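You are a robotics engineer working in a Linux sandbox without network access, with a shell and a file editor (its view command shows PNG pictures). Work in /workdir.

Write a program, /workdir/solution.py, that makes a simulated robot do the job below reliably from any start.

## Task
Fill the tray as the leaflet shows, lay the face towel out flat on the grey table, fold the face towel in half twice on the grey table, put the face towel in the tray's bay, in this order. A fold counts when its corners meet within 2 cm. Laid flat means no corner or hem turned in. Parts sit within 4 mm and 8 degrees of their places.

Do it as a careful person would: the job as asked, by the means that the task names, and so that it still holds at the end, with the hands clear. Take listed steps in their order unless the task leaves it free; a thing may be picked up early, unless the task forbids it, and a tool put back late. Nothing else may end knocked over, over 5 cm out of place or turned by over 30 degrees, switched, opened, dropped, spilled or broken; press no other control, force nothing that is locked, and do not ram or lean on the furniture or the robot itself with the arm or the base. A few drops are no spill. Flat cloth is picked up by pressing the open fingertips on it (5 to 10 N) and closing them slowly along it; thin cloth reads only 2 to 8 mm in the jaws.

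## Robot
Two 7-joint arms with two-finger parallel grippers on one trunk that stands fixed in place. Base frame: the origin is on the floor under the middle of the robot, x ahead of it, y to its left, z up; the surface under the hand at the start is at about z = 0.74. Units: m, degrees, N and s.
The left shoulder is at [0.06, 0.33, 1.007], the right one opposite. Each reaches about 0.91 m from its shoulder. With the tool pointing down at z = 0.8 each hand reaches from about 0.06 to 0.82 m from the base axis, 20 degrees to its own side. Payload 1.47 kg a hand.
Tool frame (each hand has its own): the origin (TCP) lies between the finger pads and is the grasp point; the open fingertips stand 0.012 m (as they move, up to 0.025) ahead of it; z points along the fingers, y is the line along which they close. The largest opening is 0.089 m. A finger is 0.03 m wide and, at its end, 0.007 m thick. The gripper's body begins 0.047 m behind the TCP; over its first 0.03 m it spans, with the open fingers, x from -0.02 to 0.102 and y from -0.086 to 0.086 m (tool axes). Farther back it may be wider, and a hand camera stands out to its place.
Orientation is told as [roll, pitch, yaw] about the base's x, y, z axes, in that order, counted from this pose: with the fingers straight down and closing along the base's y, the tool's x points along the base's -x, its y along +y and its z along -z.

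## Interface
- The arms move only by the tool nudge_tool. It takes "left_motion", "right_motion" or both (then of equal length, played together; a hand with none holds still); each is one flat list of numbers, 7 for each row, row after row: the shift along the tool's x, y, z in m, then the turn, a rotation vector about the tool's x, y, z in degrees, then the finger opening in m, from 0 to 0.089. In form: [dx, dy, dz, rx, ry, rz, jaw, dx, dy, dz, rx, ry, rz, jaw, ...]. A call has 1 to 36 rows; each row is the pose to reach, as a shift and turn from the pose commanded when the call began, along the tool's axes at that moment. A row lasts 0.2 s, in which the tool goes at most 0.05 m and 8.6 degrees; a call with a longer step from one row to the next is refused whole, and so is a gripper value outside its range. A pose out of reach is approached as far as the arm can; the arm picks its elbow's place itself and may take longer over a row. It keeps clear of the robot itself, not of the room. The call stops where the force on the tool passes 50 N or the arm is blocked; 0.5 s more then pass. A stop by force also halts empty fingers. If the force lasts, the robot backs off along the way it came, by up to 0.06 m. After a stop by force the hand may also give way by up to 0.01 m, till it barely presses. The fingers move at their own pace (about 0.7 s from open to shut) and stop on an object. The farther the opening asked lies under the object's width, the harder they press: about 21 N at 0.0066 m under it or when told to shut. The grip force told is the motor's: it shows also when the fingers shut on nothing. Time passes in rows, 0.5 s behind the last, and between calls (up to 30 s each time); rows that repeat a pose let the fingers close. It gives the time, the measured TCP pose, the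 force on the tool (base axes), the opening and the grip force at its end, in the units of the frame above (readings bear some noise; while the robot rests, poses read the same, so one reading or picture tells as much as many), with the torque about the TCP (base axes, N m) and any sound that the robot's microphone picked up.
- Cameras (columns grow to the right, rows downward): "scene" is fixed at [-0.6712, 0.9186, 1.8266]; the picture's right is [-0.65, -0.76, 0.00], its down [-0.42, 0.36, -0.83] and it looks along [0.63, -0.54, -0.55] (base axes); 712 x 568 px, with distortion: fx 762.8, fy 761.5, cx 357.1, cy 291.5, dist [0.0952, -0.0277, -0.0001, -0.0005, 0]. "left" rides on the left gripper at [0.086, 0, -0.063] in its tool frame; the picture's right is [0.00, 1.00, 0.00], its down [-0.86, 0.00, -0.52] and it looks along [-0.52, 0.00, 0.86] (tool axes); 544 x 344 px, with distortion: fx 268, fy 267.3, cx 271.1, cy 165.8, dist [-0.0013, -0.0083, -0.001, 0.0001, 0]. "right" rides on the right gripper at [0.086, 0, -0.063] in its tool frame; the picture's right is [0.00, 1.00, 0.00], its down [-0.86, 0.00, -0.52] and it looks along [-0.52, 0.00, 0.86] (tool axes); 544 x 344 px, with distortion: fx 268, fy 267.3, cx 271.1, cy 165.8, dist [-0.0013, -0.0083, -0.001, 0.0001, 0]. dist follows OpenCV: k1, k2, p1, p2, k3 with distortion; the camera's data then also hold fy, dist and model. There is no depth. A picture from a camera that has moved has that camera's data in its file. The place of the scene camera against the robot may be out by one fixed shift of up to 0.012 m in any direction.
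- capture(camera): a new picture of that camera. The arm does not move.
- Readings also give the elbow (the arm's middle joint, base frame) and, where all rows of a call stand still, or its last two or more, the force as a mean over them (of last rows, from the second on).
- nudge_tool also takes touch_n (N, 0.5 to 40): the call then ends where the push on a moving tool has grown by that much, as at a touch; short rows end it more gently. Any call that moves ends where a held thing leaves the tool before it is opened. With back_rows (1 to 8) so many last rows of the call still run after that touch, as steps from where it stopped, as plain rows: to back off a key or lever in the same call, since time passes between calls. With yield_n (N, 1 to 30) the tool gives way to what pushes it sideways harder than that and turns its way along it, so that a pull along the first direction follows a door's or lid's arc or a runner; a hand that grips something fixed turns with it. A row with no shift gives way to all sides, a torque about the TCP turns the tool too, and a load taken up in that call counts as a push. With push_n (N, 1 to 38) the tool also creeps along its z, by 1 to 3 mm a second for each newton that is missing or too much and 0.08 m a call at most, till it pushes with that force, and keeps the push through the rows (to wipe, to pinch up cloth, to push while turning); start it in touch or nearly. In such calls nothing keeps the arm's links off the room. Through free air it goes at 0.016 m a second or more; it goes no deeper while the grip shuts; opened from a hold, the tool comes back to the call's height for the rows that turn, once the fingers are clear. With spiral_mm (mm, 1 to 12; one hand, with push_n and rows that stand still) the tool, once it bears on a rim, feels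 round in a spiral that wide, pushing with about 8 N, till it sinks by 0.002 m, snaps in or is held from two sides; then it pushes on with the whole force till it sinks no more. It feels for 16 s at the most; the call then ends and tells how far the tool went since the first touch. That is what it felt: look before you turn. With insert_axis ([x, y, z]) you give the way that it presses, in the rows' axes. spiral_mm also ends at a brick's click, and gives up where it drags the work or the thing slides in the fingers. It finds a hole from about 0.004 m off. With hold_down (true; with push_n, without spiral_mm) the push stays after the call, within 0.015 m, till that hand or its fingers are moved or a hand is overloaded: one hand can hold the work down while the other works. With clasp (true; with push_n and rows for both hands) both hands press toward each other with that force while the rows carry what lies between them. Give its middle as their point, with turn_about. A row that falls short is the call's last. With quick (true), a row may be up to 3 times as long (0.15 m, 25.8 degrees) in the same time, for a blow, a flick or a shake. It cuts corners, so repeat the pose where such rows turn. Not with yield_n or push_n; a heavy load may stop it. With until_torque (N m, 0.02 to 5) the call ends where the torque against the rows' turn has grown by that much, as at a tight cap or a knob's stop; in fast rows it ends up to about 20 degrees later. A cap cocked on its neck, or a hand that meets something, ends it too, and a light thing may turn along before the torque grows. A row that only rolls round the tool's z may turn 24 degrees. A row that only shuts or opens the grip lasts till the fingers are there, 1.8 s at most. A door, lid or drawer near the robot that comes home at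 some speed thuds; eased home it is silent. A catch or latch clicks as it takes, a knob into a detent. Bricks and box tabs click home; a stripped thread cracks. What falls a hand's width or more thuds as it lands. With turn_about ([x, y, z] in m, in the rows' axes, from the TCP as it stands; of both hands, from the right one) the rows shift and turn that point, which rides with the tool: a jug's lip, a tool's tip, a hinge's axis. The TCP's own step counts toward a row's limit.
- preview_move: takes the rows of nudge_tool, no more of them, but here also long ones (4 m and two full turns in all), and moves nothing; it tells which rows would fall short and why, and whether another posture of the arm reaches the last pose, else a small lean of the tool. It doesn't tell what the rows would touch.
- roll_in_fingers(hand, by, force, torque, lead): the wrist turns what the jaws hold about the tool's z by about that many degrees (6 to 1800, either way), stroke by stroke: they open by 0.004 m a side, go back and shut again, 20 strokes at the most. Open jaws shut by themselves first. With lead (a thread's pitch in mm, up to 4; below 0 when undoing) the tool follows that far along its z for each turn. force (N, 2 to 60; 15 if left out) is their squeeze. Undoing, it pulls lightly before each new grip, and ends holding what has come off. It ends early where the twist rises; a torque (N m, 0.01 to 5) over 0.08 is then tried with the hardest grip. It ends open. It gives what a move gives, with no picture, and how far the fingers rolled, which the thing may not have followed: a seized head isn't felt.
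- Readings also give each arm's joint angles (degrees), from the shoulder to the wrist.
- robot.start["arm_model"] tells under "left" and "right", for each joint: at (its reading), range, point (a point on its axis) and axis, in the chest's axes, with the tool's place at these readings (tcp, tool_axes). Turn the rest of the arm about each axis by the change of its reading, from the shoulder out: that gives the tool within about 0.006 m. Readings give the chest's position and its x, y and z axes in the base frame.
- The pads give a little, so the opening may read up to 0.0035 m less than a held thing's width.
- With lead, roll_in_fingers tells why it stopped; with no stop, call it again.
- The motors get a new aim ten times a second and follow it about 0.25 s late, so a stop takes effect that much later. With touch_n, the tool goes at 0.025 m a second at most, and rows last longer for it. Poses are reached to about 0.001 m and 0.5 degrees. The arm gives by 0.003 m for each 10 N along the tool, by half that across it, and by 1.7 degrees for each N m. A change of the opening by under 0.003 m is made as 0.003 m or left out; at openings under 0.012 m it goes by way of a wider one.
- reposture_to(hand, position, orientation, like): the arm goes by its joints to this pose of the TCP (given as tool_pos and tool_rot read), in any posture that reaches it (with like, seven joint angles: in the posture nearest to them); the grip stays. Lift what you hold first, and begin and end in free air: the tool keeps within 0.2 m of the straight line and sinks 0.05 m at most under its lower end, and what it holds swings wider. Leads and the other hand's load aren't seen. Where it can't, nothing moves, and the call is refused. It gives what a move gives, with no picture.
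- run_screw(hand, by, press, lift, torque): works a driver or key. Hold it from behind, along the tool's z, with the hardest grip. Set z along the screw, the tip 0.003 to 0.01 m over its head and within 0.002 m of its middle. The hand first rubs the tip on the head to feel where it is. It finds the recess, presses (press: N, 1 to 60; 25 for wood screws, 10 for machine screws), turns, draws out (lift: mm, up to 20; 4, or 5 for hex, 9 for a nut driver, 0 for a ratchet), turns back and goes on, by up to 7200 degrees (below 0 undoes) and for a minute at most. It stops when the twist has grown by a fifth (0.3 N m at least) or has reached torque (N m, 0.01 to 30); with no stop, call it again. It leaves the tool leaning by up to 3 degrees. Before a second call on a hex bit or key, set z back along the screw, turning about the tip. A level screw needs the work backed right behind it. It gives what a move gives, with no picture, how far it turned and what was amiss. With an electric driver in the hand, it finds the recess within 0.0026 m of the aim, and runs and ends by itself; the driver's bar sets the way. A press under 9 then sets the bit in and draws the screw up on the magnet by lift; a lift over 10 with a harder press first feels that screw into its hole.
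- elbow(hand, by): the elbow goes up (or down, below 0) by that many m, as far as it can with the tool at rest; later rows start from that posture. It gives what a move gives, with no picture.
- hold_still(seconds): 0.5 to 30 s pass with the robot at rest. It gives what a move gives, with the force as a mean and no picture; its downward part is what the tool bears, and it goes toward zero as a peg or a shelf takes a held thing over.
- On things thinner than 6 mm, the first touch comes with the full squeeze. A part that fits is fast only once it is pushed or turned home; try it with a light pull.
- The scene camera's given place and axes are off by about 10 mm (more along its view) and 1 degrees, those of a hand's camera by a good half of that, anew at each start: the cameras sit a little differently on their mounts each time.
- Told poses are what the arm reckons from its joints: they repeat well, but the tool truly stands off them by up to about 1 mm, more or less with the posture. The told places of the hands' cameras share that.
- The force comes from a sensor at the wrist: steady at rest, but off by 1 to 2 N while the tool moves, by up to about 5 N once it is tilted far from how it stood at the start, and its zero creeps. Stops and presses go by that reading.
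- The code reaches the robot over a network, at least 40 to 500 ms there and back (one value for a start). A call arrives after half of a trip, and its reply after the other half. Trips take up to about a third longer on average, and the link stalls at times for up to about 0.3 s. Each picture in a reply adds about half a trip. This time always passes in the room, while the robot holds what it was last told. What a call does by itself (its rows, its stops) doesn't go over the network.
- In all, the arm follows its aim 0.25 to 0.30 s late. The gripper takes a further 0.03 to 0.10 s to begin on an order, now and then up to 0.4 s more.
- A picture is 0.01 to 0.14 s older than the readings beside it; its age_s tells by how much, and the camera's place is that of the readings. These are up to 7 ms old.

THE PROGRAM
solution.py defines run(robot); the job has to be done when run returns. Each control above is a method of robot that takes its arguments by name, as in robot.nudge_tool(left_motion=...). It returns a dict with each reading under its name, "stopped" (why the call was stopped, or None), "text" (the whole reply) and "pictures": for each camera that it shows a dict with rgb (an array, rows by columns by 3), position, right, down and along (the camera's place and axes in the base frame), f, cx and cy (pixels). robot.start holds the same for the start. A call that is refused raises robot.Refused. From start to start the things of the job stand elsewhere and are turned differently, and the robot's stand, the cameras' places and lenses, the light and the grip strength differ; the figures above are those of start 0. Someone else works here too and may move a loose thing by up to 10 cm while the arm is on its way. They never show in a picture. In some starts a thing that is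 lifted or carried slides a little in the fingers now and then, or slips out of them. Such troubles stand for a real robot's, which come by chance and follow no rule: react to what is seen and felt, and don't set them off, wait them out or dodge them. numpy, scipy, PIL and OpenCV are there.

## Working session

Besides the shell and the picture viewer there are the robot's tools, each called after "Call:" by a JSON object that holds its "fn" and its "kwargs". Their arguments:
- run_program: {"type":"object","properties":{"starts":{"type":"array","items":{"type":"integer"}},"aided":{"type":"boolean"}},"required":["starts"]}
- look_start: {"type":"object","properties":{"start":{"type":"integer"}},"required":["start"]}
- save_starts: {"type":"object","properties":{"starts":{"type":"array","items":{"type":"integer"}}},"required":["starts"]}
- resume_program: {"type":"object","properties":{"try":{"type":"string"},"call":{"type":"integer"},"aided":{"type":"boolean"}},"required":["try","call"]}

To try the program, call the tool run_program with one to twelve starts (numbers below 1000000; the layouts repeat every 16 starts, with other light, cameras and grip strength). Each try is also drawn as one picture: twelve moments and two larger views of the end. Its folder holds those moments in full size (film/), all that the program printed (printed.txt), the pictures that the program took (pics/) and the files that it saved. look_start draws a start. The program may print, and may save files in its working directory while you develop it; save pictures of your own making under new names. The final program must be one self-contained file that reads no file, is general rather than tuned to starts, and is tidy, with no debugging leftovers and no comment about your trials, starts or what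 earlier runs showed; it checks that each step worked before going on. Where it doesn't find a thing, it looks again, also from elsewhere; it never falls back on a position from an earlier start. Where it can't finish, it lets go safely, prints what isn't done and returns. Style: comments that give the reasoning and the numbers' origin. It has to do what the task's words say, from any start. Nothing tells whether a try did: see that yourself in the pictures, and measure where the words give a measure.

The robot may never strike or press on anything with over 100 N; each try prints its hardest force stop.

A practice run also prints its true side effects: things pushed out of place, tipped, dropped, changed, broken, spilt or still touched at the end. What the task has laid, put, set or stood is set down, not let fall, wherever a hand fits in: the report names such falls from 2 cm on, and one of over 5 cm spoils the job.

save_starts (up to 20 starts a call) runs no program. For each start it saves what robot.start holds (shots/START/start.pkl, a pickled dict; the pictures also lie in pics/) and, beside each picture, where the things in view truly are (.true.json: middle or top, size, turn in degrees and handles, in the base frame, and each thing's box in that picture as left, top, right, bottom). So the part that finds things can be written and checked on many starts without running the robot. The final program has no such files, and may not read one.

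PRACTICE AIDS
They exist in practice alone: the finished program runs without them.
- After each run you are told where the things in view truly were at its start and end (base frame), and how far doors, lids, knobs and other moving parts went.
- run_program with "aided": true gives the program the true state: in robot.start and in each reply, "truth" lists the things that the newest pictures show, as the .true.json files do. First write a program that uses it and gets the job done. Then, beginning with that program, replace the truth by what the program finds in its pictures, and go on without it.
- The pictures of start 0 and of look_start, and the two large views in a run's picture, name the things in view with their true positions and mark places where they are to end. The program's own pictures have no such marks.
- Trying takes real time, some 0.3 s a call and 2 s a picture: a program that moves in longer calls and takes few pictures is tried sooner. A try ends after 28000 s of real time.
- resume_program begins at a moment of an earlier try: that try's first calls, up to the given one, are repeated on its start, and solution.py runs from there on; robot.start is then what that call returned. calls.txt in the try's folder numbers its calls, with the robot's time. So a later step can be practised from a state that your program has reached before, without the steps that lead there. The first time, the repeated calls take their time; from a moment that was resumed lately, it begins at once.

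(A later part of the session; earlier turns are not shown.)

```bash
cd /workdir && cat src/70_towel.py src/80_fold.py dev/g1.py dev/hooks.py dev/build.sh
```

```text
# ---------------------------------------------------------------------------------------
# Handling the towel
# ---------------------------------------------------------------------------------------

AHEAD, LEFTWARD = np.eye(3)[:2]
INWARD = {"left": -LEFTWARD, "right": LEFTWARD}

# How a hand takes cloth: the inner finger comes down on it at point, the outer one beside it.
# inward runs from the outer finger to the inner one.
Nip = namedtuple("Nip", "point inward yaw jaw roll")


class Towel:
    """Looking at the towel, taking hold of it and letting it go."""

    def __init__(self, room):
        self.room, self.arms = room, room.arms
        self.place = np.array([room.edge + 0.2, room.tray.y + 0.33, TABLE])   # where to look first

    def views(self, target, distance, shifts):
        """Views of the left hand, all turned alike so that they match well."""
        first = self.room.vantage("left", target + np.r_[shifts[0], 0.0], distance)
        self.room.travel({"left": first, "right": self.room.parking("right")})
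        views = [self.arms.look("left")]
        for shift in shifts[1:]:
            self.arms.go({"left": first._replace(tip=first.tip + np.r_[np.subtract(shift, shifts[0]), 0.0])})
            views.append(self.arms.look("left"))
        return views

    def look(self, distance=0.34):
        """The towel from around its middle. The shifts also look past the fingers."""
        for attempt in range(6):
            shifts = np.array([[0.03, 0.05], [-0.08, 0.0], [0.03, -0.05]]) * distance / 0.34
            cloth = Cloth(self.views(self.place, distance, shifts), self.place)
            if cloth.outline is None:         # look farther along the table, then over the tray
                self.place = self.place + LEFTWARD * (0.2, -0.45, 0.25)[attempt % 3]
                continue
            off, self.place = span(cloth.middle - self.place), at_height(cloth.middle, TABLE)
            if off < 0.07:
                return cloth
        raise Unfinished("the towel was not found")

    def poised(self, hand, nip):
        """The pose in which a nip's fingers meet the cloth, or None if it is out of reach.
        The roll lowers the outer finger. A lean for reach goes about the closing line, so that
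        both fingertips still touch, and the hand moves over to bring their low ends to the nip."""
        for pitch in sorted(range(-24, 25, 3), key=abs):
            axes = leaned(facing(nip.yaw, nip.roll, bearing(nip.inward)), pitch, nip.yaw)
            across = axes[:, 1] * np.sign(axes[:, 1] @ nip.inward)
            over = heading(nip.yaw) * np.clip(pitch / 15, -1, 1) * 0.008
            pose = Pose(nip.point + over - across * nip.jaw / 2, axes, nip.jaw)
            if in_reach(hand, pose) and in_reach(hand, raised(pose, 0.11)):
                return pose
        return None

    def pinch(self, hand, nip):
        """From above the nip: presses the fingertips down and shuts them while the hand shifts
        so that the inner finger stays. The outer one scoops the edge up, and the cloth beyond
        does not move. Tells whether the jaws hold cloth."""
        pose = self.poised(hand, nip)
        self.arms.go({hand: raised(pose, 0.02)}, step=0.025)
        self.arms.go({hand: pose._replace(tip=at_height(pose.tip, TABLE - 0.008))}, step=0.005, touch_n=3.0)
        here = self.arms.pose(hand)
        tcp = [opened(here, jaw) for jaw in np.r_[np.linspace(nip.jaw, 0.004, 7)[1:], 0.0, 0.0]]
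        rows = [p._replace(tip=p.tip + nip.inward * (nip.jaw - max(p.jaw, 0.004)) / 2) for p in tcp]
        self.arms.play({hand: rows}, push_n=7.0)   # the middle of the 5 to 10 N that cloth needs
        self.arms.shut[hand] = True
        log('  pinch', hand, 'touch %.4f end %.4f w %.4f' % (here.tip[2] - TABLE, self.arms.pose(hand).tip[2] - TABLE, self.arms.width(hand)), devtowel(self.arms, hand))  #DEV
        return self.holds(hand)

    def holds(self, hand):
        return self.arms.shut[hand] and self.arms.width(hand) > 0.0012   # cloth reads 2 mm or more

    def take(self, nips):
        """Brings hands over their nips and pinches one after the other."""
        self.room.travel({hand: at_least(self.poised(hand, nip), OVER_ALL) for hand, nip in nips.items()})
        return all(self.pinch(hand, nip) for hand, nip in nips.items())

    def carry(self, ways, step=0.025, **options):
        """Moves hands that hold cloth through ways of (tip, axes). Tells if they still hold it."""
        ways = {hand: [reaching(hand, tip, axes, 0.0) for tip, axes in way] for hand, way in ways.items()}
        self.arms.go(ways, step, 6.0, **options)
        return all(self.holds(hand) for hand in ways)

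    def let_go(self, hands, away):
        """Opens the jaws and lifts them, a little toward the side where the held edge belongs."""
        for hand in hands:
            self.arms.shut[hand] = False
        self.arms.play({hand: [opened(self.arms.pose(hand), 0.04)] * 2 for hand in hands})
        ways = {}
        for hand in hands:
            here = self.arms.pose(hand)
            ways[hand] = [at_least(here._replace(tip=here.tip + away * 0.02), z) for z in (TABLE + 0.05, OVER_ALL)]
            ways[hand] = [reaching(hand, *pose) for pose in ways[hand]]
        self.arms.go(ways, step=0.02)

    def trail(self, hand):
        """Hangs the towel from one hand, which undoes its crumples, and draws it out along
        the table toward the tray. It hangs 0.42 long at most: its diagonal."""
        end = np.array([self.room.edge + 0.19, self.room.tray.y + TRAY_HALF[1] + 0.065, TABLE])
        here, axes = self.arms.pose(hand), facing(180)
        if self.carry({hand: [(at_least(here, TABLE + 0.12).tip, here.axes), (end + [0, 0.45, 0.44], axes)]}, 0.03):
            self.carry({hand: [(end + [0, 0.07, 0.045], axes), (end + UP * 0.012, axes)]})
        self.let_go([hand], -LEFTWARD)
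        self.place = end + LEFTWARD * 0.18


class Spreader(Towel):
    """Lays the towel flat. Hung between two points of its hem, a sheet falls into two plain
    layers, and then its corners show. Hung between two neighbouring corners, it falls into one."""

    SLANT = 20.0                              # the fingers point inward, as the cloth pulls them

    def nips(self, hand, vertex):
        """The ways to pinch a vertex, each after its cost. 28 mm in, a corner is wider than
        the finger. Closing along the line that halves it, and upright, holds best."""
        found = []
        for askew in (0, -18, 18, -35, 35):
            inward = heading(bearing(vertex.inward) + askew)
            for by in (90, -90):
                nip = Nip(vertex.point + vertex.inward * 0.028, inward, bearing(inward) + by, 0.05, 6.0)
                pose = self.poised(hand, nip)
                if (pose and twist_ok(hand, pose, 30) and (nip.point - inward * nip.jaw)[0] > self.room.edge
                        and min(self.room.gap(*hand_balls(raised(pose, h))) for h in (0.0, 0.05)) > 0.003):
                    found.append(((pose.axes[2, 0] / 0.6) ** 2 + (askew / 120) ** 2, nip))
        return found

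    def hoist(self, nips):
        """The ways (tip, axes) from two nips to where the towel hangs across the table."""
        left, right = (nips[hand].point for hand in HANDS)
        line, width = bearing(left - right), max(span(left - right) - 0.015, 0.19)
        first = level(left + right) / 2
        last = np.array([self.room.edge + 0.2, self.room.tray.y + TRAY_HALF[1] + 0.25, 0.0])
        ways = {hand: [] for hand in HANDS}
        for f, height in ((0.0, 0.07), (0.15, 0.18), (0.4, 0.28), (0.7, 0.34), (1.0, 0.35)):
            now = line + f * wrap(90 - line)
            for hand, side in zip(HANDS, (0, 180)):
                # The jaws come to close across the line between the hands, by the least turn.
                yaw = nips[hand].yaw + f * wrap(90 - line) - f * wrap(2 * (nips[hand].yaw - line)) / 2
                tip = first + f * (last - first) + heading(now + side) * width / 2
                ways[hand].append((at_height(tip, TABLE + height),
                                   facing(yaw, self.SLANT * min(1, 0.5 + f), now + side + 180)))
        return ways

    def best_pair(self, vertices):
        """The best two vertices to lift: their score, their nips, and whether both are corners."""
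        options = [(-9.0, None, False)]
        easy = {hand: [(v, *option) for v in vertices for option in self.nips(hand, v)] for hand in HANDS}
        for one, left_cost, left in easy["left"]:
            for other, right_cost, right in easy["right"]:
                apart, line = span(one.point - other.point), bearing(one.point - other.point)
                # Corners over a side apart are opposite ones: they leave the other two in one place.
                score = (one.corner + other.corner - left_cost - right_cost
                         - (wrap(line - 90) / 180) ** 2 - 4 * max(0.0, SIDE - 0.02 - apart)
                         - max(0.0, apart - SIDE - 0.02) * (1 + 14 * one.corner * other.corner))
                if apart > 0.17 and abs(wrap(line - 90)) < 110 and score > -0.5:
                    options.append((score, {"left": left, "right": right}, min(one.corner, other.corner) > 0.6))
        options.sort(key=lambda option: -option[0])
        return next(option for option in options if option[1] is None or self.workable(option[1]))

    def workable(self, nips):
        poses = {hand: [self.poised(hand, nips[hand])] + [reaching(hand, *w, 0.0) for w in way]
                 for hand, way in self.hoist(nips).items()}
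        for hand in HANDS:
            twists = [wrist_twist(hand, pose) for pose in poses[hand]]
            if not all(twist_ok(hand, p, 30) for p in poses[hand]) or np.abs(np.diff(twists)).max() > 120:
                return False
        return min(map(hands_gap, poses["left"], poses["right"])) > 0.015

    def spread(self, nips, corners):
        """Lifts the towel by two nips, pulls it taut and lays it down toward the robot."""
        ways = self.hoist(nips)
        axes = {hand: ways[hand][-1][1] for hand in HANDS}
        middle = (ways["left"][-1][0] + ways["right"][-1][0]) / 2

        def both(points, width):
            return {hand: [(p - INWARD[hand] * width / 2, axes[hand]) for p in points] for hand in HANDS}

        def apart():
            return span(self.arms.pose("left").tip - self.arms.pose("right").tip)

        if not (self.take(nips) and self.carry(ways) and self.carry(both([middle], 0.42), 0.002, touch_n=3.0)):
            return self.give_up()
        width = apart() - 0.006
        log('  stretched', rnd(apart()), rnd(self.arms.force('left'), 1), rnd(self.arms.force('right'), 1), [self.arms.width(h) for h in HANDS], devtowel(self.arms, 'left'))  #DEV
        # A hem needs no room beside it; under other lines the cloth may be wider than they are.
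        y = self.room.tray.y + TRAY_HALF[1] + (0.2 if corners and width < SIDE else 0.27)
        near = self.room.edge + (0.075 if corners else 0.11)
        far = min(self.room.depth(y - 0.17, y + 0.17) - 0.015, near + 0.34)
        way = np.array([[far, y, middle[2]], [far, y, TABLE + 0.30],
                        [near + 0.04, y, TABLE + 0.035], [near, y, TABLE + 0.012]])
        if not self.carry(both(way, width), 0.02):
            return self.give_up()
        self.let_go(HANDS, -AHEAD)
        self.place = np.array([near + 0.13, y, TABLE])

    def give_up(self):
        """A nip has missed or slipped: a hand that still has the towel aloft lays it down."""
        log('  GIVE UP', [self.arms.width(h) for h in HANDS])  #DEV
        holding = [hand for hand in HANDS if self.holds(hand)]
        if holding and self.arms.pose(holding[0]).tip[2] > TABLE + 0.03:
            free = OTHER[holding[0]]
            self.let_go([free], -INWARD[free])
            self.room.park(free)
            self.trail(holding[0])
        else:
            self.let_go(HANDS, np.zeros(3))

    def run(self):
        """Gives the corners of the flat towel."""
        spreads = 2                           # a heap is drawn out first
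        for _ in range(16):
            cloth = self.look()
            corners = cloth.flat()
            devcloth(cloth, cloth.vertices)  #DEV
            if corners is not None:
                return corners
            score, nips, both = self.best_pair(cloth.vertices)
            log('pair %.2f' % score, nips and {h: (rnd(n.point), round(n.yaw)) for h, n in nips.items()})  #DEV
            if nips and (both or cloth.share > 0.9 or spreads < 2):
                self.spread(nips, both)
                spreads += 1
                continue
            spreads = 0
            score, nip = best_of([(-9.0, None)] + [
                (v.corner + 2 * span(v.point - cloth.middle) - cost - 1e-3 * abs(wrap(nip.yaw - 180)), nip)
                for v in cloth.vertices for cost, nip in self.nips("left", v)])
            if nip is None:
                raise Unfinished("the towel lies out of reach")
            log('trail %.2f' % score, rnd(nip.point), round(nip.yaw))  #DEV
            if self.take({"left": nip}):
                self.trail("left")
            else:
                self.give_up()
        raise Unfinished("the towel could not be laid flat")


class Folder(Towel):
    """Folds the flat towel's near half over its far half, then the right half over the left."""

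    def arc(self, hand, end, height):
        """The way (tip, axes) over to an end. It stays well inside the circle round the crease,
        so the half that lies is never pulled."""
        here, way = self.arms.pose(hand), []
        for f in np.linspace(0, 1, 11)[1:]:
            tip = here.tip + (end - here.tip) * (1 - np.cos(np.pi * f)) / 2
            rise = height * np.sin(np.pi * f) ** 0.8 + (end[2] - here.tip[2]) * f
            way.append((at_height(tip, here.tip[2] + rise), facing(yaw_and_swing(here.axes)[0])))
        return way

    def press_off(self, hands, ahead, jaw):
        """Sets held edges down. The trailing finger pins the cloth while the leading one opens
        away from it, so the edge falls forward and the fold cannot spring on."""
        for hand in hands:
            here = self.arms.pose(hand)
            self.arms.go({hand: raised(here, -0.035)}, step=0.004, touch_n=P.get('press', 3.0))
            log('  pressed', hand, rnd(self.arms.pose(hand).tip, 4), self.arms.width(hand))  #DEV
        rows = {}
        for hand in hands:
            here, width = self.arms.pose(hand), self.arms.width(hand)
            rows[hand] = [Pose(here.tip + ahead * (j - width) / 2, here.axes, j)
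                          for j in np.r_[np.linspace(width, jaw, 6)[1:], jaw]]
            self.arms.shut[hand] = False
        self.arms.play(rows)
        self.arms.go({hand: [reaching(hand, *raised(rows[hand][-1], h)) for h in (0.02, 0.1)] for hand in hands}, step=0.015)

    def first(self, flat):
        near_right, far_right, far_left, near_left = flat
        ahead, leftward = unit(far_left + far_right - near_left - near_right), unit(far_left - far_right)
        nips, ends = {}, {}
        for hand, near, far, side in (("left", near_left, far_left, -1), ("right", near_right, far_right, 1)):
            nips[hand] = Nip(near + ahead * 0.022 + leftward * side * 0.018, ahead, bearing(ahead) - 90 * side, 0.04, 6.0)
            ends[hand] = far - ahead * P.get('short1', 0.022) + leftward * (side * 0.018 + P.get('shift', 0.0)) + UP * 0.022
        if not self.take(nips):
            return False
        if not self.carry({hand: self.arc(hand, ends[hand], 0.085) for hand in HANDS}, 0.02):
            return False
        layers('  end1', 1)  #DEV
        self.press_off(HANDS, ahead, 0.05)
        self.place = flat.mean(0) + ahead * SIDE / 4
        return True

    def second(self, half):
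        near_right, far_right, far_left, near_left = half
        leftward = unit(far_left - far_right)
        ahead, depth = np.cross(leftward, UP), P.get('depth2', 0.028)
        start = far_right - ahead * P.get('ex', 0.05)
        nip = Nip(start + leftward * depth + UP * LAYER, leftward, bearing(ahead) + 180, depth + 0.025, 10.0)
        if not self.take({"left": nip}):
            return False
        end = start + leftward * (SIDE - depth - P.get('short2', 0.0)) + ahead * P.get('skew2', 0.0) + UP * 0.035
        if not self.carry({"left": self.arc("left", end, P.get('arc2', 0.09))}, 0.02):
            return False
        layers('  end2')  #DEV
        self.press_off(["left"], leftward, 0.05)
        self.place = half.mean(0) + leftward * SIDE / 4
        return True
def run(robot):
    a,room=restore(robot,'017_start15'); n=counter()
    P.update([dict(shift=0),dict(shift=.010),dict(shift=.010,ex=.025),dict(shift=.016,ex=.074)][n]); log(P)
    F=Folder(room); c=F.look(); flat=c.quadrangle()[0]; name_corners(flat)
    log(F.first(flat)); c=F.look(.26); devcloth(c); layers('FOLD1',1); half,stray=c.quadrangle(); log(rnd(half),stray)
    log(F.second(half)); c=F.look(.22); devcloth(c); layers('FOLD2')
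# ======== development hooks (not part of the final program) ========
import os, pickle, time, re
LOG = open('log.txt', 'w')
_m = re.search(r'start(\d+)', os.getcwd()); START = int(_m.group(1)) if _m else 0
DEV = {'n': 0, 'truth': None, 'arms': None}
def rnd(a, n=3): return np.round(np.asarray(a, float), n).tolist()
def log(*a):
    t = DEV['arms'].now['t'] if DEV['arms'] else 0
    print('[%d %.0fs]' % (DEV['n'], t), *a, file=LOG, flush=True)
def truth():
    t = DEV['truth']
    return None if t is None else {x['name']: x for x in (t['things'] if isinstance(t, dict) else t)}
_call, _go = Arms.call, Arms.go
def call(self, control, **k):
    DEV['arms'] = self
    try:
        r = _call(self, control, **k)
    except Exception as e:
        log('REFUSED', control, e); raise
    DEV['n'] += 1
    if 'truth' in r: DEV['truth'] = r['truth']
    for h in HANDS:
        e = r.get(h + '_elbow')
        if e is not None and control != 'capture' and e[2] < .92: log('LOW ELBOW', h, e, r[h + '_joint angles'])
    if r.get('stopped') and 'as was asked' not in r['stopped']: log('STOP', r['stopped'][:150])
    for l in r['text'].split('\n'):
        if 'out of reach' in l or 'sound' in l.lower() or 'heard' in l.lower(): log('TEXT', l[:220], self.now['left_joint angles'] if l.startswith('left') else self.now['right_joint angles'])
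    if control == 'capture':
        h = k['camera']; p = dict(r['pictures'][h]); p['truth'] = truth(); p['hand'] = h
        if h != 'scene': p['mount'] = self.mount[h].copy(); p['pose'] = tuple(self.pose(h))
        pickle.dump(p, open('p%03d_%s.pkl' % (DEV['n'], h), 'wb'))
    return r
Arms.call = call

TN=dict(zip([p.name for p in PARTS],['small soap dish','round guest soap','foot soak jar','lip balm stick','body oil bottle','bath foam bottle']))
def devpart(arms,what,part,foot,share,*more):
    T=truth(); t=T.get(TN[part.name]) if T else None
    log(what,part.name,rnd(foot),'share %.2f'%share,'' if t is None else 'true-est %s tilt %s'%(rnd((np.array(t['centre'])-UP*part.height/2-foot)*1e3,1),t.get('tilt')),*more)

def true_corners():
    T=truth(); t=T and T.get('face towel'); return None if not t else np.array(t['own_corners'])
def devtowel(arms,hand):
    C=true_corners()
    if C is None: return ''
    d=C-arms.pose(hand).tip; k=np.argmin(np.linalg.norm(d,axis=1)); return 'corner%d %s'%(k,rnd(d[k]*1e3,0))
def devcloth(cloth,vertices=()):
    C=true_corners(); DEV['look']=DEV.get('look',0)+1
    log('LOOK',DEV['look'],'share %.2f'%cloth.share,'' if C is None else ('open',truth()['face towel']['lies_open'],'sides',rnd(np.linalg.norm(C-np.roll(C,1,0),axis=1))))
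    v=cloth.views[1]; g=plan_grid(cloth.middle[:2]-.24,cloth.middle[:2]+.24,.0012,TABLE+.003)[::-1,::-1]
    ims=[np.stack([w.at(w.masked(w.rgb[...,k]),g) for k in (2,1,0)],-1) for w in cloth.views]
    im=ims[1]
    for o in (ims[0],ims[2]): im=np.where(np.isnan(im),o,im)
    im=np.ascontiguousarray(np.clip(np.nan_to_num(im)*130,0,255).astype(np.uint8)); px=lambda p:(int((g[0,0,1]-p[1])/.0012),int((g[0,0,0]-p[0])/.0012))
    cv2.polylines(im,[np.array([px(p) for p in cloth.outline[::3]])],True,(0,255,0),1)
    for i,x in enumerate(vertices):
        cv2.line(im,px(x.point),px(x.point+x.inward*.028),(255,255,255),1); cv2.putText(im,'%.2f'%x.corner,tuple(np.array(px(x.point-x.inward*.018))+[-14,4]),0,.42,(0,0,0),1,cv2.LINE_AA)
        print(START,DEV['look'],rnd(cloth.notes[i],1),round(x.corner,2),None if C is None else round(1e3*min(span(c-x.point) for c in C)),file=open('vertices.txt','a'))
    for c in ([] if C is None else C): cv2.circle(im,px(c),4,(0,255,255),1)
    cv2.putText(im,'%d/%d %.2f'%(START,DEV['look'],cloth.share),(3,392),0,.6,(0,255,255),2); cv2.imwrite('look%02d.png'%DEV['look'],im)

def restore(robot,folder):
    import glob,ast
    a=Arms(robot); DEV['truth']=robot.start.get('truth'); DEV['arms']=a; room=Room(a)
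    for h in HANDS: a.mount[h][:]=pickle.load(open(sorted(glob.glob('/workdir/runs/%s/p*_%s.pkl'%(folder,h)))[-1],'rb'))['mount']
    m=re.search(r'tray (\[.*?\]) edge (\S+) leaflet (\[.*?\])',open('/workdir/runs/%s/log.txt'%folder).read())
    room.tray=Spot(*ast.literal_eval(m[1])); room.edge=float(m[2]); room.leaflet=Spot(*ast.literal_eval(m[3]))
    return a,room
def counter():
    f='/workdir/tmp/counter'; n=int(open(f).read()); open(f,'w').write(str(n+1)); return n
P={}
def name_corners(flat):
    C=true_corners()
    if C is not None: DEV['order']=[int(np.argmin([span(c-f) for c in C])) for f in flat]; DEV['flat']=C[DEV['order']]
def layers(tag,n=2):
    C=true_corners()
    if C is None or 'order' not in DEV: return
    nr,fr,fl,nl=C[DEV['order']]; mm=lambda v:[int(round(x*1e3)) for x in v]
    if n==1: log(tag,'R',mm(nr-fr),'L',mm(nl-fl),'slid',mm(fr-DEV['flat'][1])[:2],mm(fl-DEV['flat'][2])[:2])
    else:
        S=[fl,nl,nr,fr]; log(tag,'L2',mm(nl-fl),'L3',mm(nr-fl),'L4',mm(fr-fl),'max %d'%(1e3*max(span(p-q) for p in S for q in S)),'3d %d'%(1e3*max(np.linalg.norm(p-q) for p in S for q in S)),'slid',mm(fl-DEV['flat'][2])[:2])
#!/bin/sh
cd /workdir; cat src/*.py dev/hooks.py dev/$1.py > solution.py; python3 -c "import solution" && rm -f log.txt
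```

```bash
cd /workdir && cat src/40_things.py
```

```text
# ---------------------------------------------------------------------------------------
# The tray, its parts and the leaflet. Their sizes are measured in calibrated pictures.
# ---------------------------------------------------------------------------------------

# The tray's own axes: u from its middle toward the row of pockets, v to the left of that.
TRAY_HALF = (0.145, 0.118)
WALL_TOP, BLOCK_TOP, TRAY_FLOOR, DISH_FLOOR = 0.022, 0.018, 0.006, 0.0135
BLOCK_U, POCKET_U, BAY_U = 0.071, 0.1083, -0.034
BAY_HALF = (0.103, 0.110)

# body: height of the coloured part; top: radius of the flat top; pocket: its v in the tray;
# grip: height of the fingertips on the part, such that they stay over the 12 mm deep pocket.
# The order is the leaflet's. It also brings each bottle in between lower neighbours.
Part = namedtuple("Part", "name stuff radius height body top pocket grip")
DISH, SOAP, *BOTTLES = PARTS = (
    Part("soap dish", "grey", 0.028, 0.0225, 0.0225, 0.028, 0.083, 0.0135),
    Part("soap", "yellow", 0.0205, 0.0215, 0.0215, 0.0203, 0.083, 0.011),
    Part("foot soak jar", "blue", 0.019, 0.052, 0.040, 0.0168, -0.092, 0.022),
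    Part("lip balm", "orange", 0.010, 0.0623, 0.049, 0.0098, -0.010, 0.034),
    Part("body oil", "green", 0.013, 0.0723, 0.056, 0.0078, -0.047, 0.036),
    Part("bath foam", "pink", 0.015, 0.085, 0.066, 0.0088, 0.029, 0.045))
PLAY = 0.001                                  # a pocket's radius over its part's

# The leaflet's face, from the middle of its lower edge: half its width, its lean, its height.
LEAFLET = (0.21, 0.134, 0.265)
RING = np.array([heading(a) for a in np.arange(32) * 11.25])


class Spot(namedtuple("Spot", "x y yaw")):
    """Where a thing stands on the table; turns its own coordinates into the base's and back."""

    def world(self, local):
        return np.asarray(local) @ turn(UP * self.yaw).T + [self.x, self.y, TABLE]

    def local(self, points):
        return (np.asarray(points) - [self.x, self.y, TABLE]) @ turn(UP * self.yaw)


def plan_grid(low, high, pitch, z):
    """Points of a level rectangle; the first index runs along x, the second along y."""
    x, y = np.meshgrid(*[np.arange(low[k], high[k], pitch) for k in (0, 1)], indexing="ij")
    return np.stack([x, y, np.full_like(x, z)], -1)


WORK_AREA = (np.array([0.15, -0.75]), np.array([1.05, 0.85]))   # what the hands can get at


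def spot_tray(views):
    """The tray's rough place: the best fit of a wooden rectangle with grey round it."""
    pitch, best = 0.005, (0.0, None)
    grid = plan_grid(*WORK_AREA, pitch, TABLE + BLOCK_TOP)
    wood = sum(np.nan_to_num(2 * v.at(v.shows("wood"), grid) - 1) for v in views).clip(-1, 1)
    grey = sum(np.nan_to_num(v.at(v.shows("grey"), grid)) for v in views).clip(0, 1)
    patch = plan_grid((-0.22, -0.22), (0.221, 0.221), pitch, 0.0)
    for yaw in range(-40, 41, 4):             # the pockets face away from the robot
        out = (np.abs(patch @ turn(UP * yaw))[..., :2] - TRAY_HALF).max(-1)
        inside, around = out < 0, (out > 0) & (out < 0.025)
        score = sum(cv2.filter2D(image, -1, (part / part.sum()).astype(np.float32),
                                 borderType=cv2.BORDER_CONSTANT)
                    for image, part in ((wood, inside), (grey / 2, around)))
        at = np.unravel_index(np.argmax(score), score.shape)
        best = max(best, (score[at], Spot(*grid[at][:2], yaw)), key=lambda b: b[0])
    return best[1] if best[0] > 0.8 else None   # a whole tray scores 1.5


def tray_edges(tray, view, reach):
    """Points of the tray (its own axes) with the pixel and normal of their edge in a view."""
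    (long, wide), eye = TRAY_HALF, tray.local(view.place)
    corners = np.array([[long, -wide, 0], [long, wide, 0], [-long, wide, 0], [-long, -wide, 0]])
    outline, outward = [], []
    for k, normal in enumerate(RING[::8]):
        side = np.linspace(corners[k], corners[(k + 1) % 4], 32)[1:-1]
        if (eye - corners[k]) @ normal < 0:   # seen from outside, a wall ends at the table
            side[:, 2] = np.where(side[:, 0] > BLOCK_U, BLOCK_TOP, WALL_TOP)
        outline.append(side)
        outward.append(np.tile(normal, (len(side), 1)))
    kinds = [(view.warmth, np.vstack(outline), np.vstack(outward), "grey")]
    if reach <= 6:                            # farther off, one pocket is taken for another
        pockets = [p for p in PARTS if p is not SOAP]
        rims = [[POCKET_U, p.pocket, BLOCK_TOP] + RING * (p.radius + PLAY) for p in pockets]
        kinds.append((view.light, np.vstack(rims), np.tile(-RING, (len(pockets), 1)), "wood"))
    found = []
    for image, points, normals, beyond in kinds:
        ok, pixels, across = view.edges(image, tray.world(points),
                                        normals @ turn(UP * tray.yaw).T, reach, 0.03)
        # The colours to both sides tell the tray's edges from those of things before it.
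        ok &= sample(view.shows("wood"), pixels - 3 * across) > 0.5
        ok &= sample(view.shows(beyond), pixels + 4 * across) > 0.5
        found.append((points[ok], pixels[ok], across[ok]))
    return [np.vstack(column) for column in zip(*found)]


def fit_tray(tray, views, reaches, calibrate=False):
    """Fits the tray to its edges in views of one camera, and with calibrate that camera's
    mount too. Gives the tray and how many edge points lie within a pixel of it."""
    mount = views[0].mount
    for reach in reaches:
        edges = [tray_edges(tray, view, reach) for view in views]

        def misses(x):
            spot, error = Spot(*x[:3]), x[3:] if calibrate else mount
            off = [np.sum((view.project(spot.world(points), error) - pixels) * across, 1)
                   for view, (points, pixels, across) in zip(views, edges)]
            # What the edges leave open stays near: the mounts err by some 8 mm and 0.6 degrees.
            return np.concatenate(off + [(x - np.r_[tray, np.zeros(6)][:len(x)]) / scale])

        scale = np.array([0.02, 0.02, 3.0] + [0.008] * 3 + [0.6] * 3)[:9 if calibrate else 3]
        fit = least_squares(misses, np.r_[tray, mount][:len(scale)], loss="cauchy",
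                            f_scale=max(0.5, reach / 5), x_scale=scale)
        tray = Spot(*fit.x[:3])
        if calibrate:
            mount[:] = fit.x[3:]
    return tray, int(np.sum(np.abs(fit.fun[:-len(scale)]) < 1.0))


def spot_table_edge(views, tray):
    """The x of the table's near edge left of the tray: the first straight break in the grey."""
    grid = plan_grid((tray.x - 0.36, tray.y + 0.14), (tray.x - 0.10, tray.y + 0.6), 0.002, TABLE)
    breaks = np.zeros(len(grid) - 4)
    for view in views:
        light, strength = (view.at(view.masked(image), grid) for image in (view.light, view.strength))
        step = np.abs(np.log(light[4:] / light[:-4])) + np.abs(strength[4:] - strength[:-4])
        # The share of the line, as far as it is in sight, along which light or colour jump.
        breaks = np.maximum(breaks, np.sum(step > 0.15, 1) / np.maximum(np.isfinite(step).sum(1), 100))
    lines = ndimage.label(breaks > 0.8)[0]
    return float(grid[2:-2, 0, 0][lines == lines.max()].mean()) if lines.any() else None


def leaflet_face(across, up):
    """Points of the leaflet's face (its own axes); across runs -1 to 1, up 0 to 1."""
    across, up = np.broadcast_arrays(across, up)
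    return np.stack([up * LEAFLET[1], across * LEAFLET[0], up * LEAFLET[2]], -1)


def spot_leaflet(views, tray):
    """The leaflet stands beyond the tray: an outline with print inside and bare table outside."""
    along, up = np.linspace(-1, 1, 15), np.linspace(0.03, 0.4, 6)

    def outline(by):
        return np.vstack([leaflet_face(along, -by), leaflet_face(-1 - by, up), leaflet_face(1 + by, up)])

    points = np.vstack([outline(0.0), outline(0.07), outline(-0.25)])
    weights = np.repeat([1.0, -1.2, 0.5], len(points) // 3)
    lines = []
    for view in views:
        # Print and edges are sharp, shadows are soft.
        plain = np.abs(view.light - cv2.GaussianBlur(view.light, (0, 0), 1.5)) < 0.025
        lines.append(view.masked(np.exp(-(ndimage.distance_transform_edt(plain) / 2.5) ** 2)))
    spot = Spot(tray.x + 0.3, tray.y + 0.25, 0.0)
    for wide, pitch, turned, step in (((0.18, 0.3), 0.01, 30, 3.0), ((0.015, 0.02), 0.003, 3, 1.0)):
        grid = plan_grid(spot[:2] - np.array(wide), spot[:2] + np.array(wide), pitch, TABLE)
        grid, tries = grid.reshape(-1, 1, 3), []
        for yaw in spot.yaw + np.arange(-turned, turned + 0.1, step):
            placed = grid + points @ turn(UP * yaw).T
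            score = sum(np.nan_to_num(v.at(image, placed)) for v, image in zip(views, lines)) @ weights
            tries.append((score.max(), Spot(*grid[np.argmax(score), 0, :2], yaw)))
        score, spot = max(tries)
    return spot if score > 12 else None       # as if 12 outline points met a line


def top_image(view, part):
    """An image in which a part's top stands out: tops are white, but for the soap's."""
    return view.warmth if part is SOAP else view.white


def fit_top(view, part, foot, reach=4):
    """Fits a standing part's foot to the round edge of its top. Gives the foot and the share
    of the edge that lies within a pixel."""
    rim = RING * part.top + UP * part.height
    for reach in (reach, 2):
        ok, pixels, across = view.edges(top_image(view, part), foot + rim, RING, reach, 0.04)
        if ok.sum() < 8:
            return foot, 0.0
        fit = least_squares(lambda xy: np.sum((view.project(at_height(xy, foot[2]) + rim[ok])
                                               - pixels[ok]) * across[ok], 1),
                            foot[:2], loss="cauchy", f_scale=0.5, x_scale=0.001)
        foot = at_height(fit.x, foot[2])
    return foot, np.sum(np.abs(fit.fun) < 1.3) / len(RING)


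def body_colour(view, part, foot):
    """How much of the side that a standing part turns to the camera has the part's colour."""
    toward = bearing(view.place - foot)
    points = [foot + heading(toward + a) * part.radius * 0.7 + UP * part.body * f
              for a in (-50, 0, 50) for f in (0.3, 0.55, 0.8)]
    return float(np.mean(np.nan_to_num(view.at(view.shows(part.stuff), np.array(points)))))


def spot_tops(view, part, low, high, base=TABLE):
    """Feet of the places in a rectangle where a view has a top of the part's size and height."""
    pitch = 0.002
    grid = plan_grid(low, high, pitch, base + part.height)
    plan = np.nan_to_num(view.at(view.masked(top_image(view, part)), grid), nan=0.0)
    steps = [[np.roll(plan, np.round(-ray[:2] * r / pitch).astype(int), (0, 1))
              for r in (part.top - 0.003, part.top + 0.003)] for ray in RING[::2]]
    # Brighter inside than outside nearly all round: 13 of 16 rays.
    contrast = np.partition([inner - outer for inner, outer in steps], 3, axis=0)[3]
    peaks = (contrast > 0.08) & (contrast == ndimage.maximum_filter(contrast, 9))
    order = np.argsort(-contrast[peaks])[:8]
    fits = [fit_top(view, part, at_height(point, base)) for point in grid[peaks][order]]
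    return [foot for foot, share in fits if share > 0.7]


def spot_lying(view, part, base):
    """A bottle on its side: the middle of its body and the bearing of its axis, or None."""
    blobs, count = ndimage.label(ndimage.binary_opening(view.shows(part.stuff) > 0, iterations=2))
    patch, best = plan_grid((-0.06, -0.06), (0.0605, 0.0605), 0.0015, 0.0), (0.55, None, 0)
    for label in 1 + np.argsort(-np.bincount(blobs.ravel(), minlength=count + 1)[1:])[:3]:
        rough = view.on_plane(np.argwhere(blobs == label).mean(0)[::-1], base + part.radius)
        colour = np.nan_to_num(view.at(view.shows(part.stuff), rough + patch))
        for axis in range(0, 180, 3):
            out = (np.abs(patch @ turn(UP * axis))[..., :2] - [part.body / 2, part.radius]).max(-1)
            inside, around = out < 0, (out > 0) & (out < 0.006)
            # A perfect match scores 1.
            score = cv2.filter2D(colour, -1, np.float32(inside / inside.sum() - around / around.sum()))
            at = np.unravel_index(np.argmax(score), score.shape)
            best = best_of([best, (score[at], rough + patch[at], axis)])
    log('lying', part.name, rnd(best[0], 2), best[1] is not None and rnd(best[1]), best[2])  #DEV
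    return None if best[1] is None else best[1:]


def cap_bearing(views, part, middle, axis):
    """Which end of a lying bottle is capped: white plastic lies beyond the colour there, and
    shaded table beyond the other. The hand shades some views, so all of them have a say."""
    cap = plan_grid((part.body / 2 + 0.003, -part.top / 2),
                    (part.height - part.body / 2 - 0.001, part.top / 2), 0.002, 0.0)
    one, other = (middle + cap @ turn(UP * way).T for way in (axis, axis + 180))
    return axis + 180 * (sum(np.nansum(v.at(v.white, one) - v.at(v.white, other)) for v in views) < 0)
```

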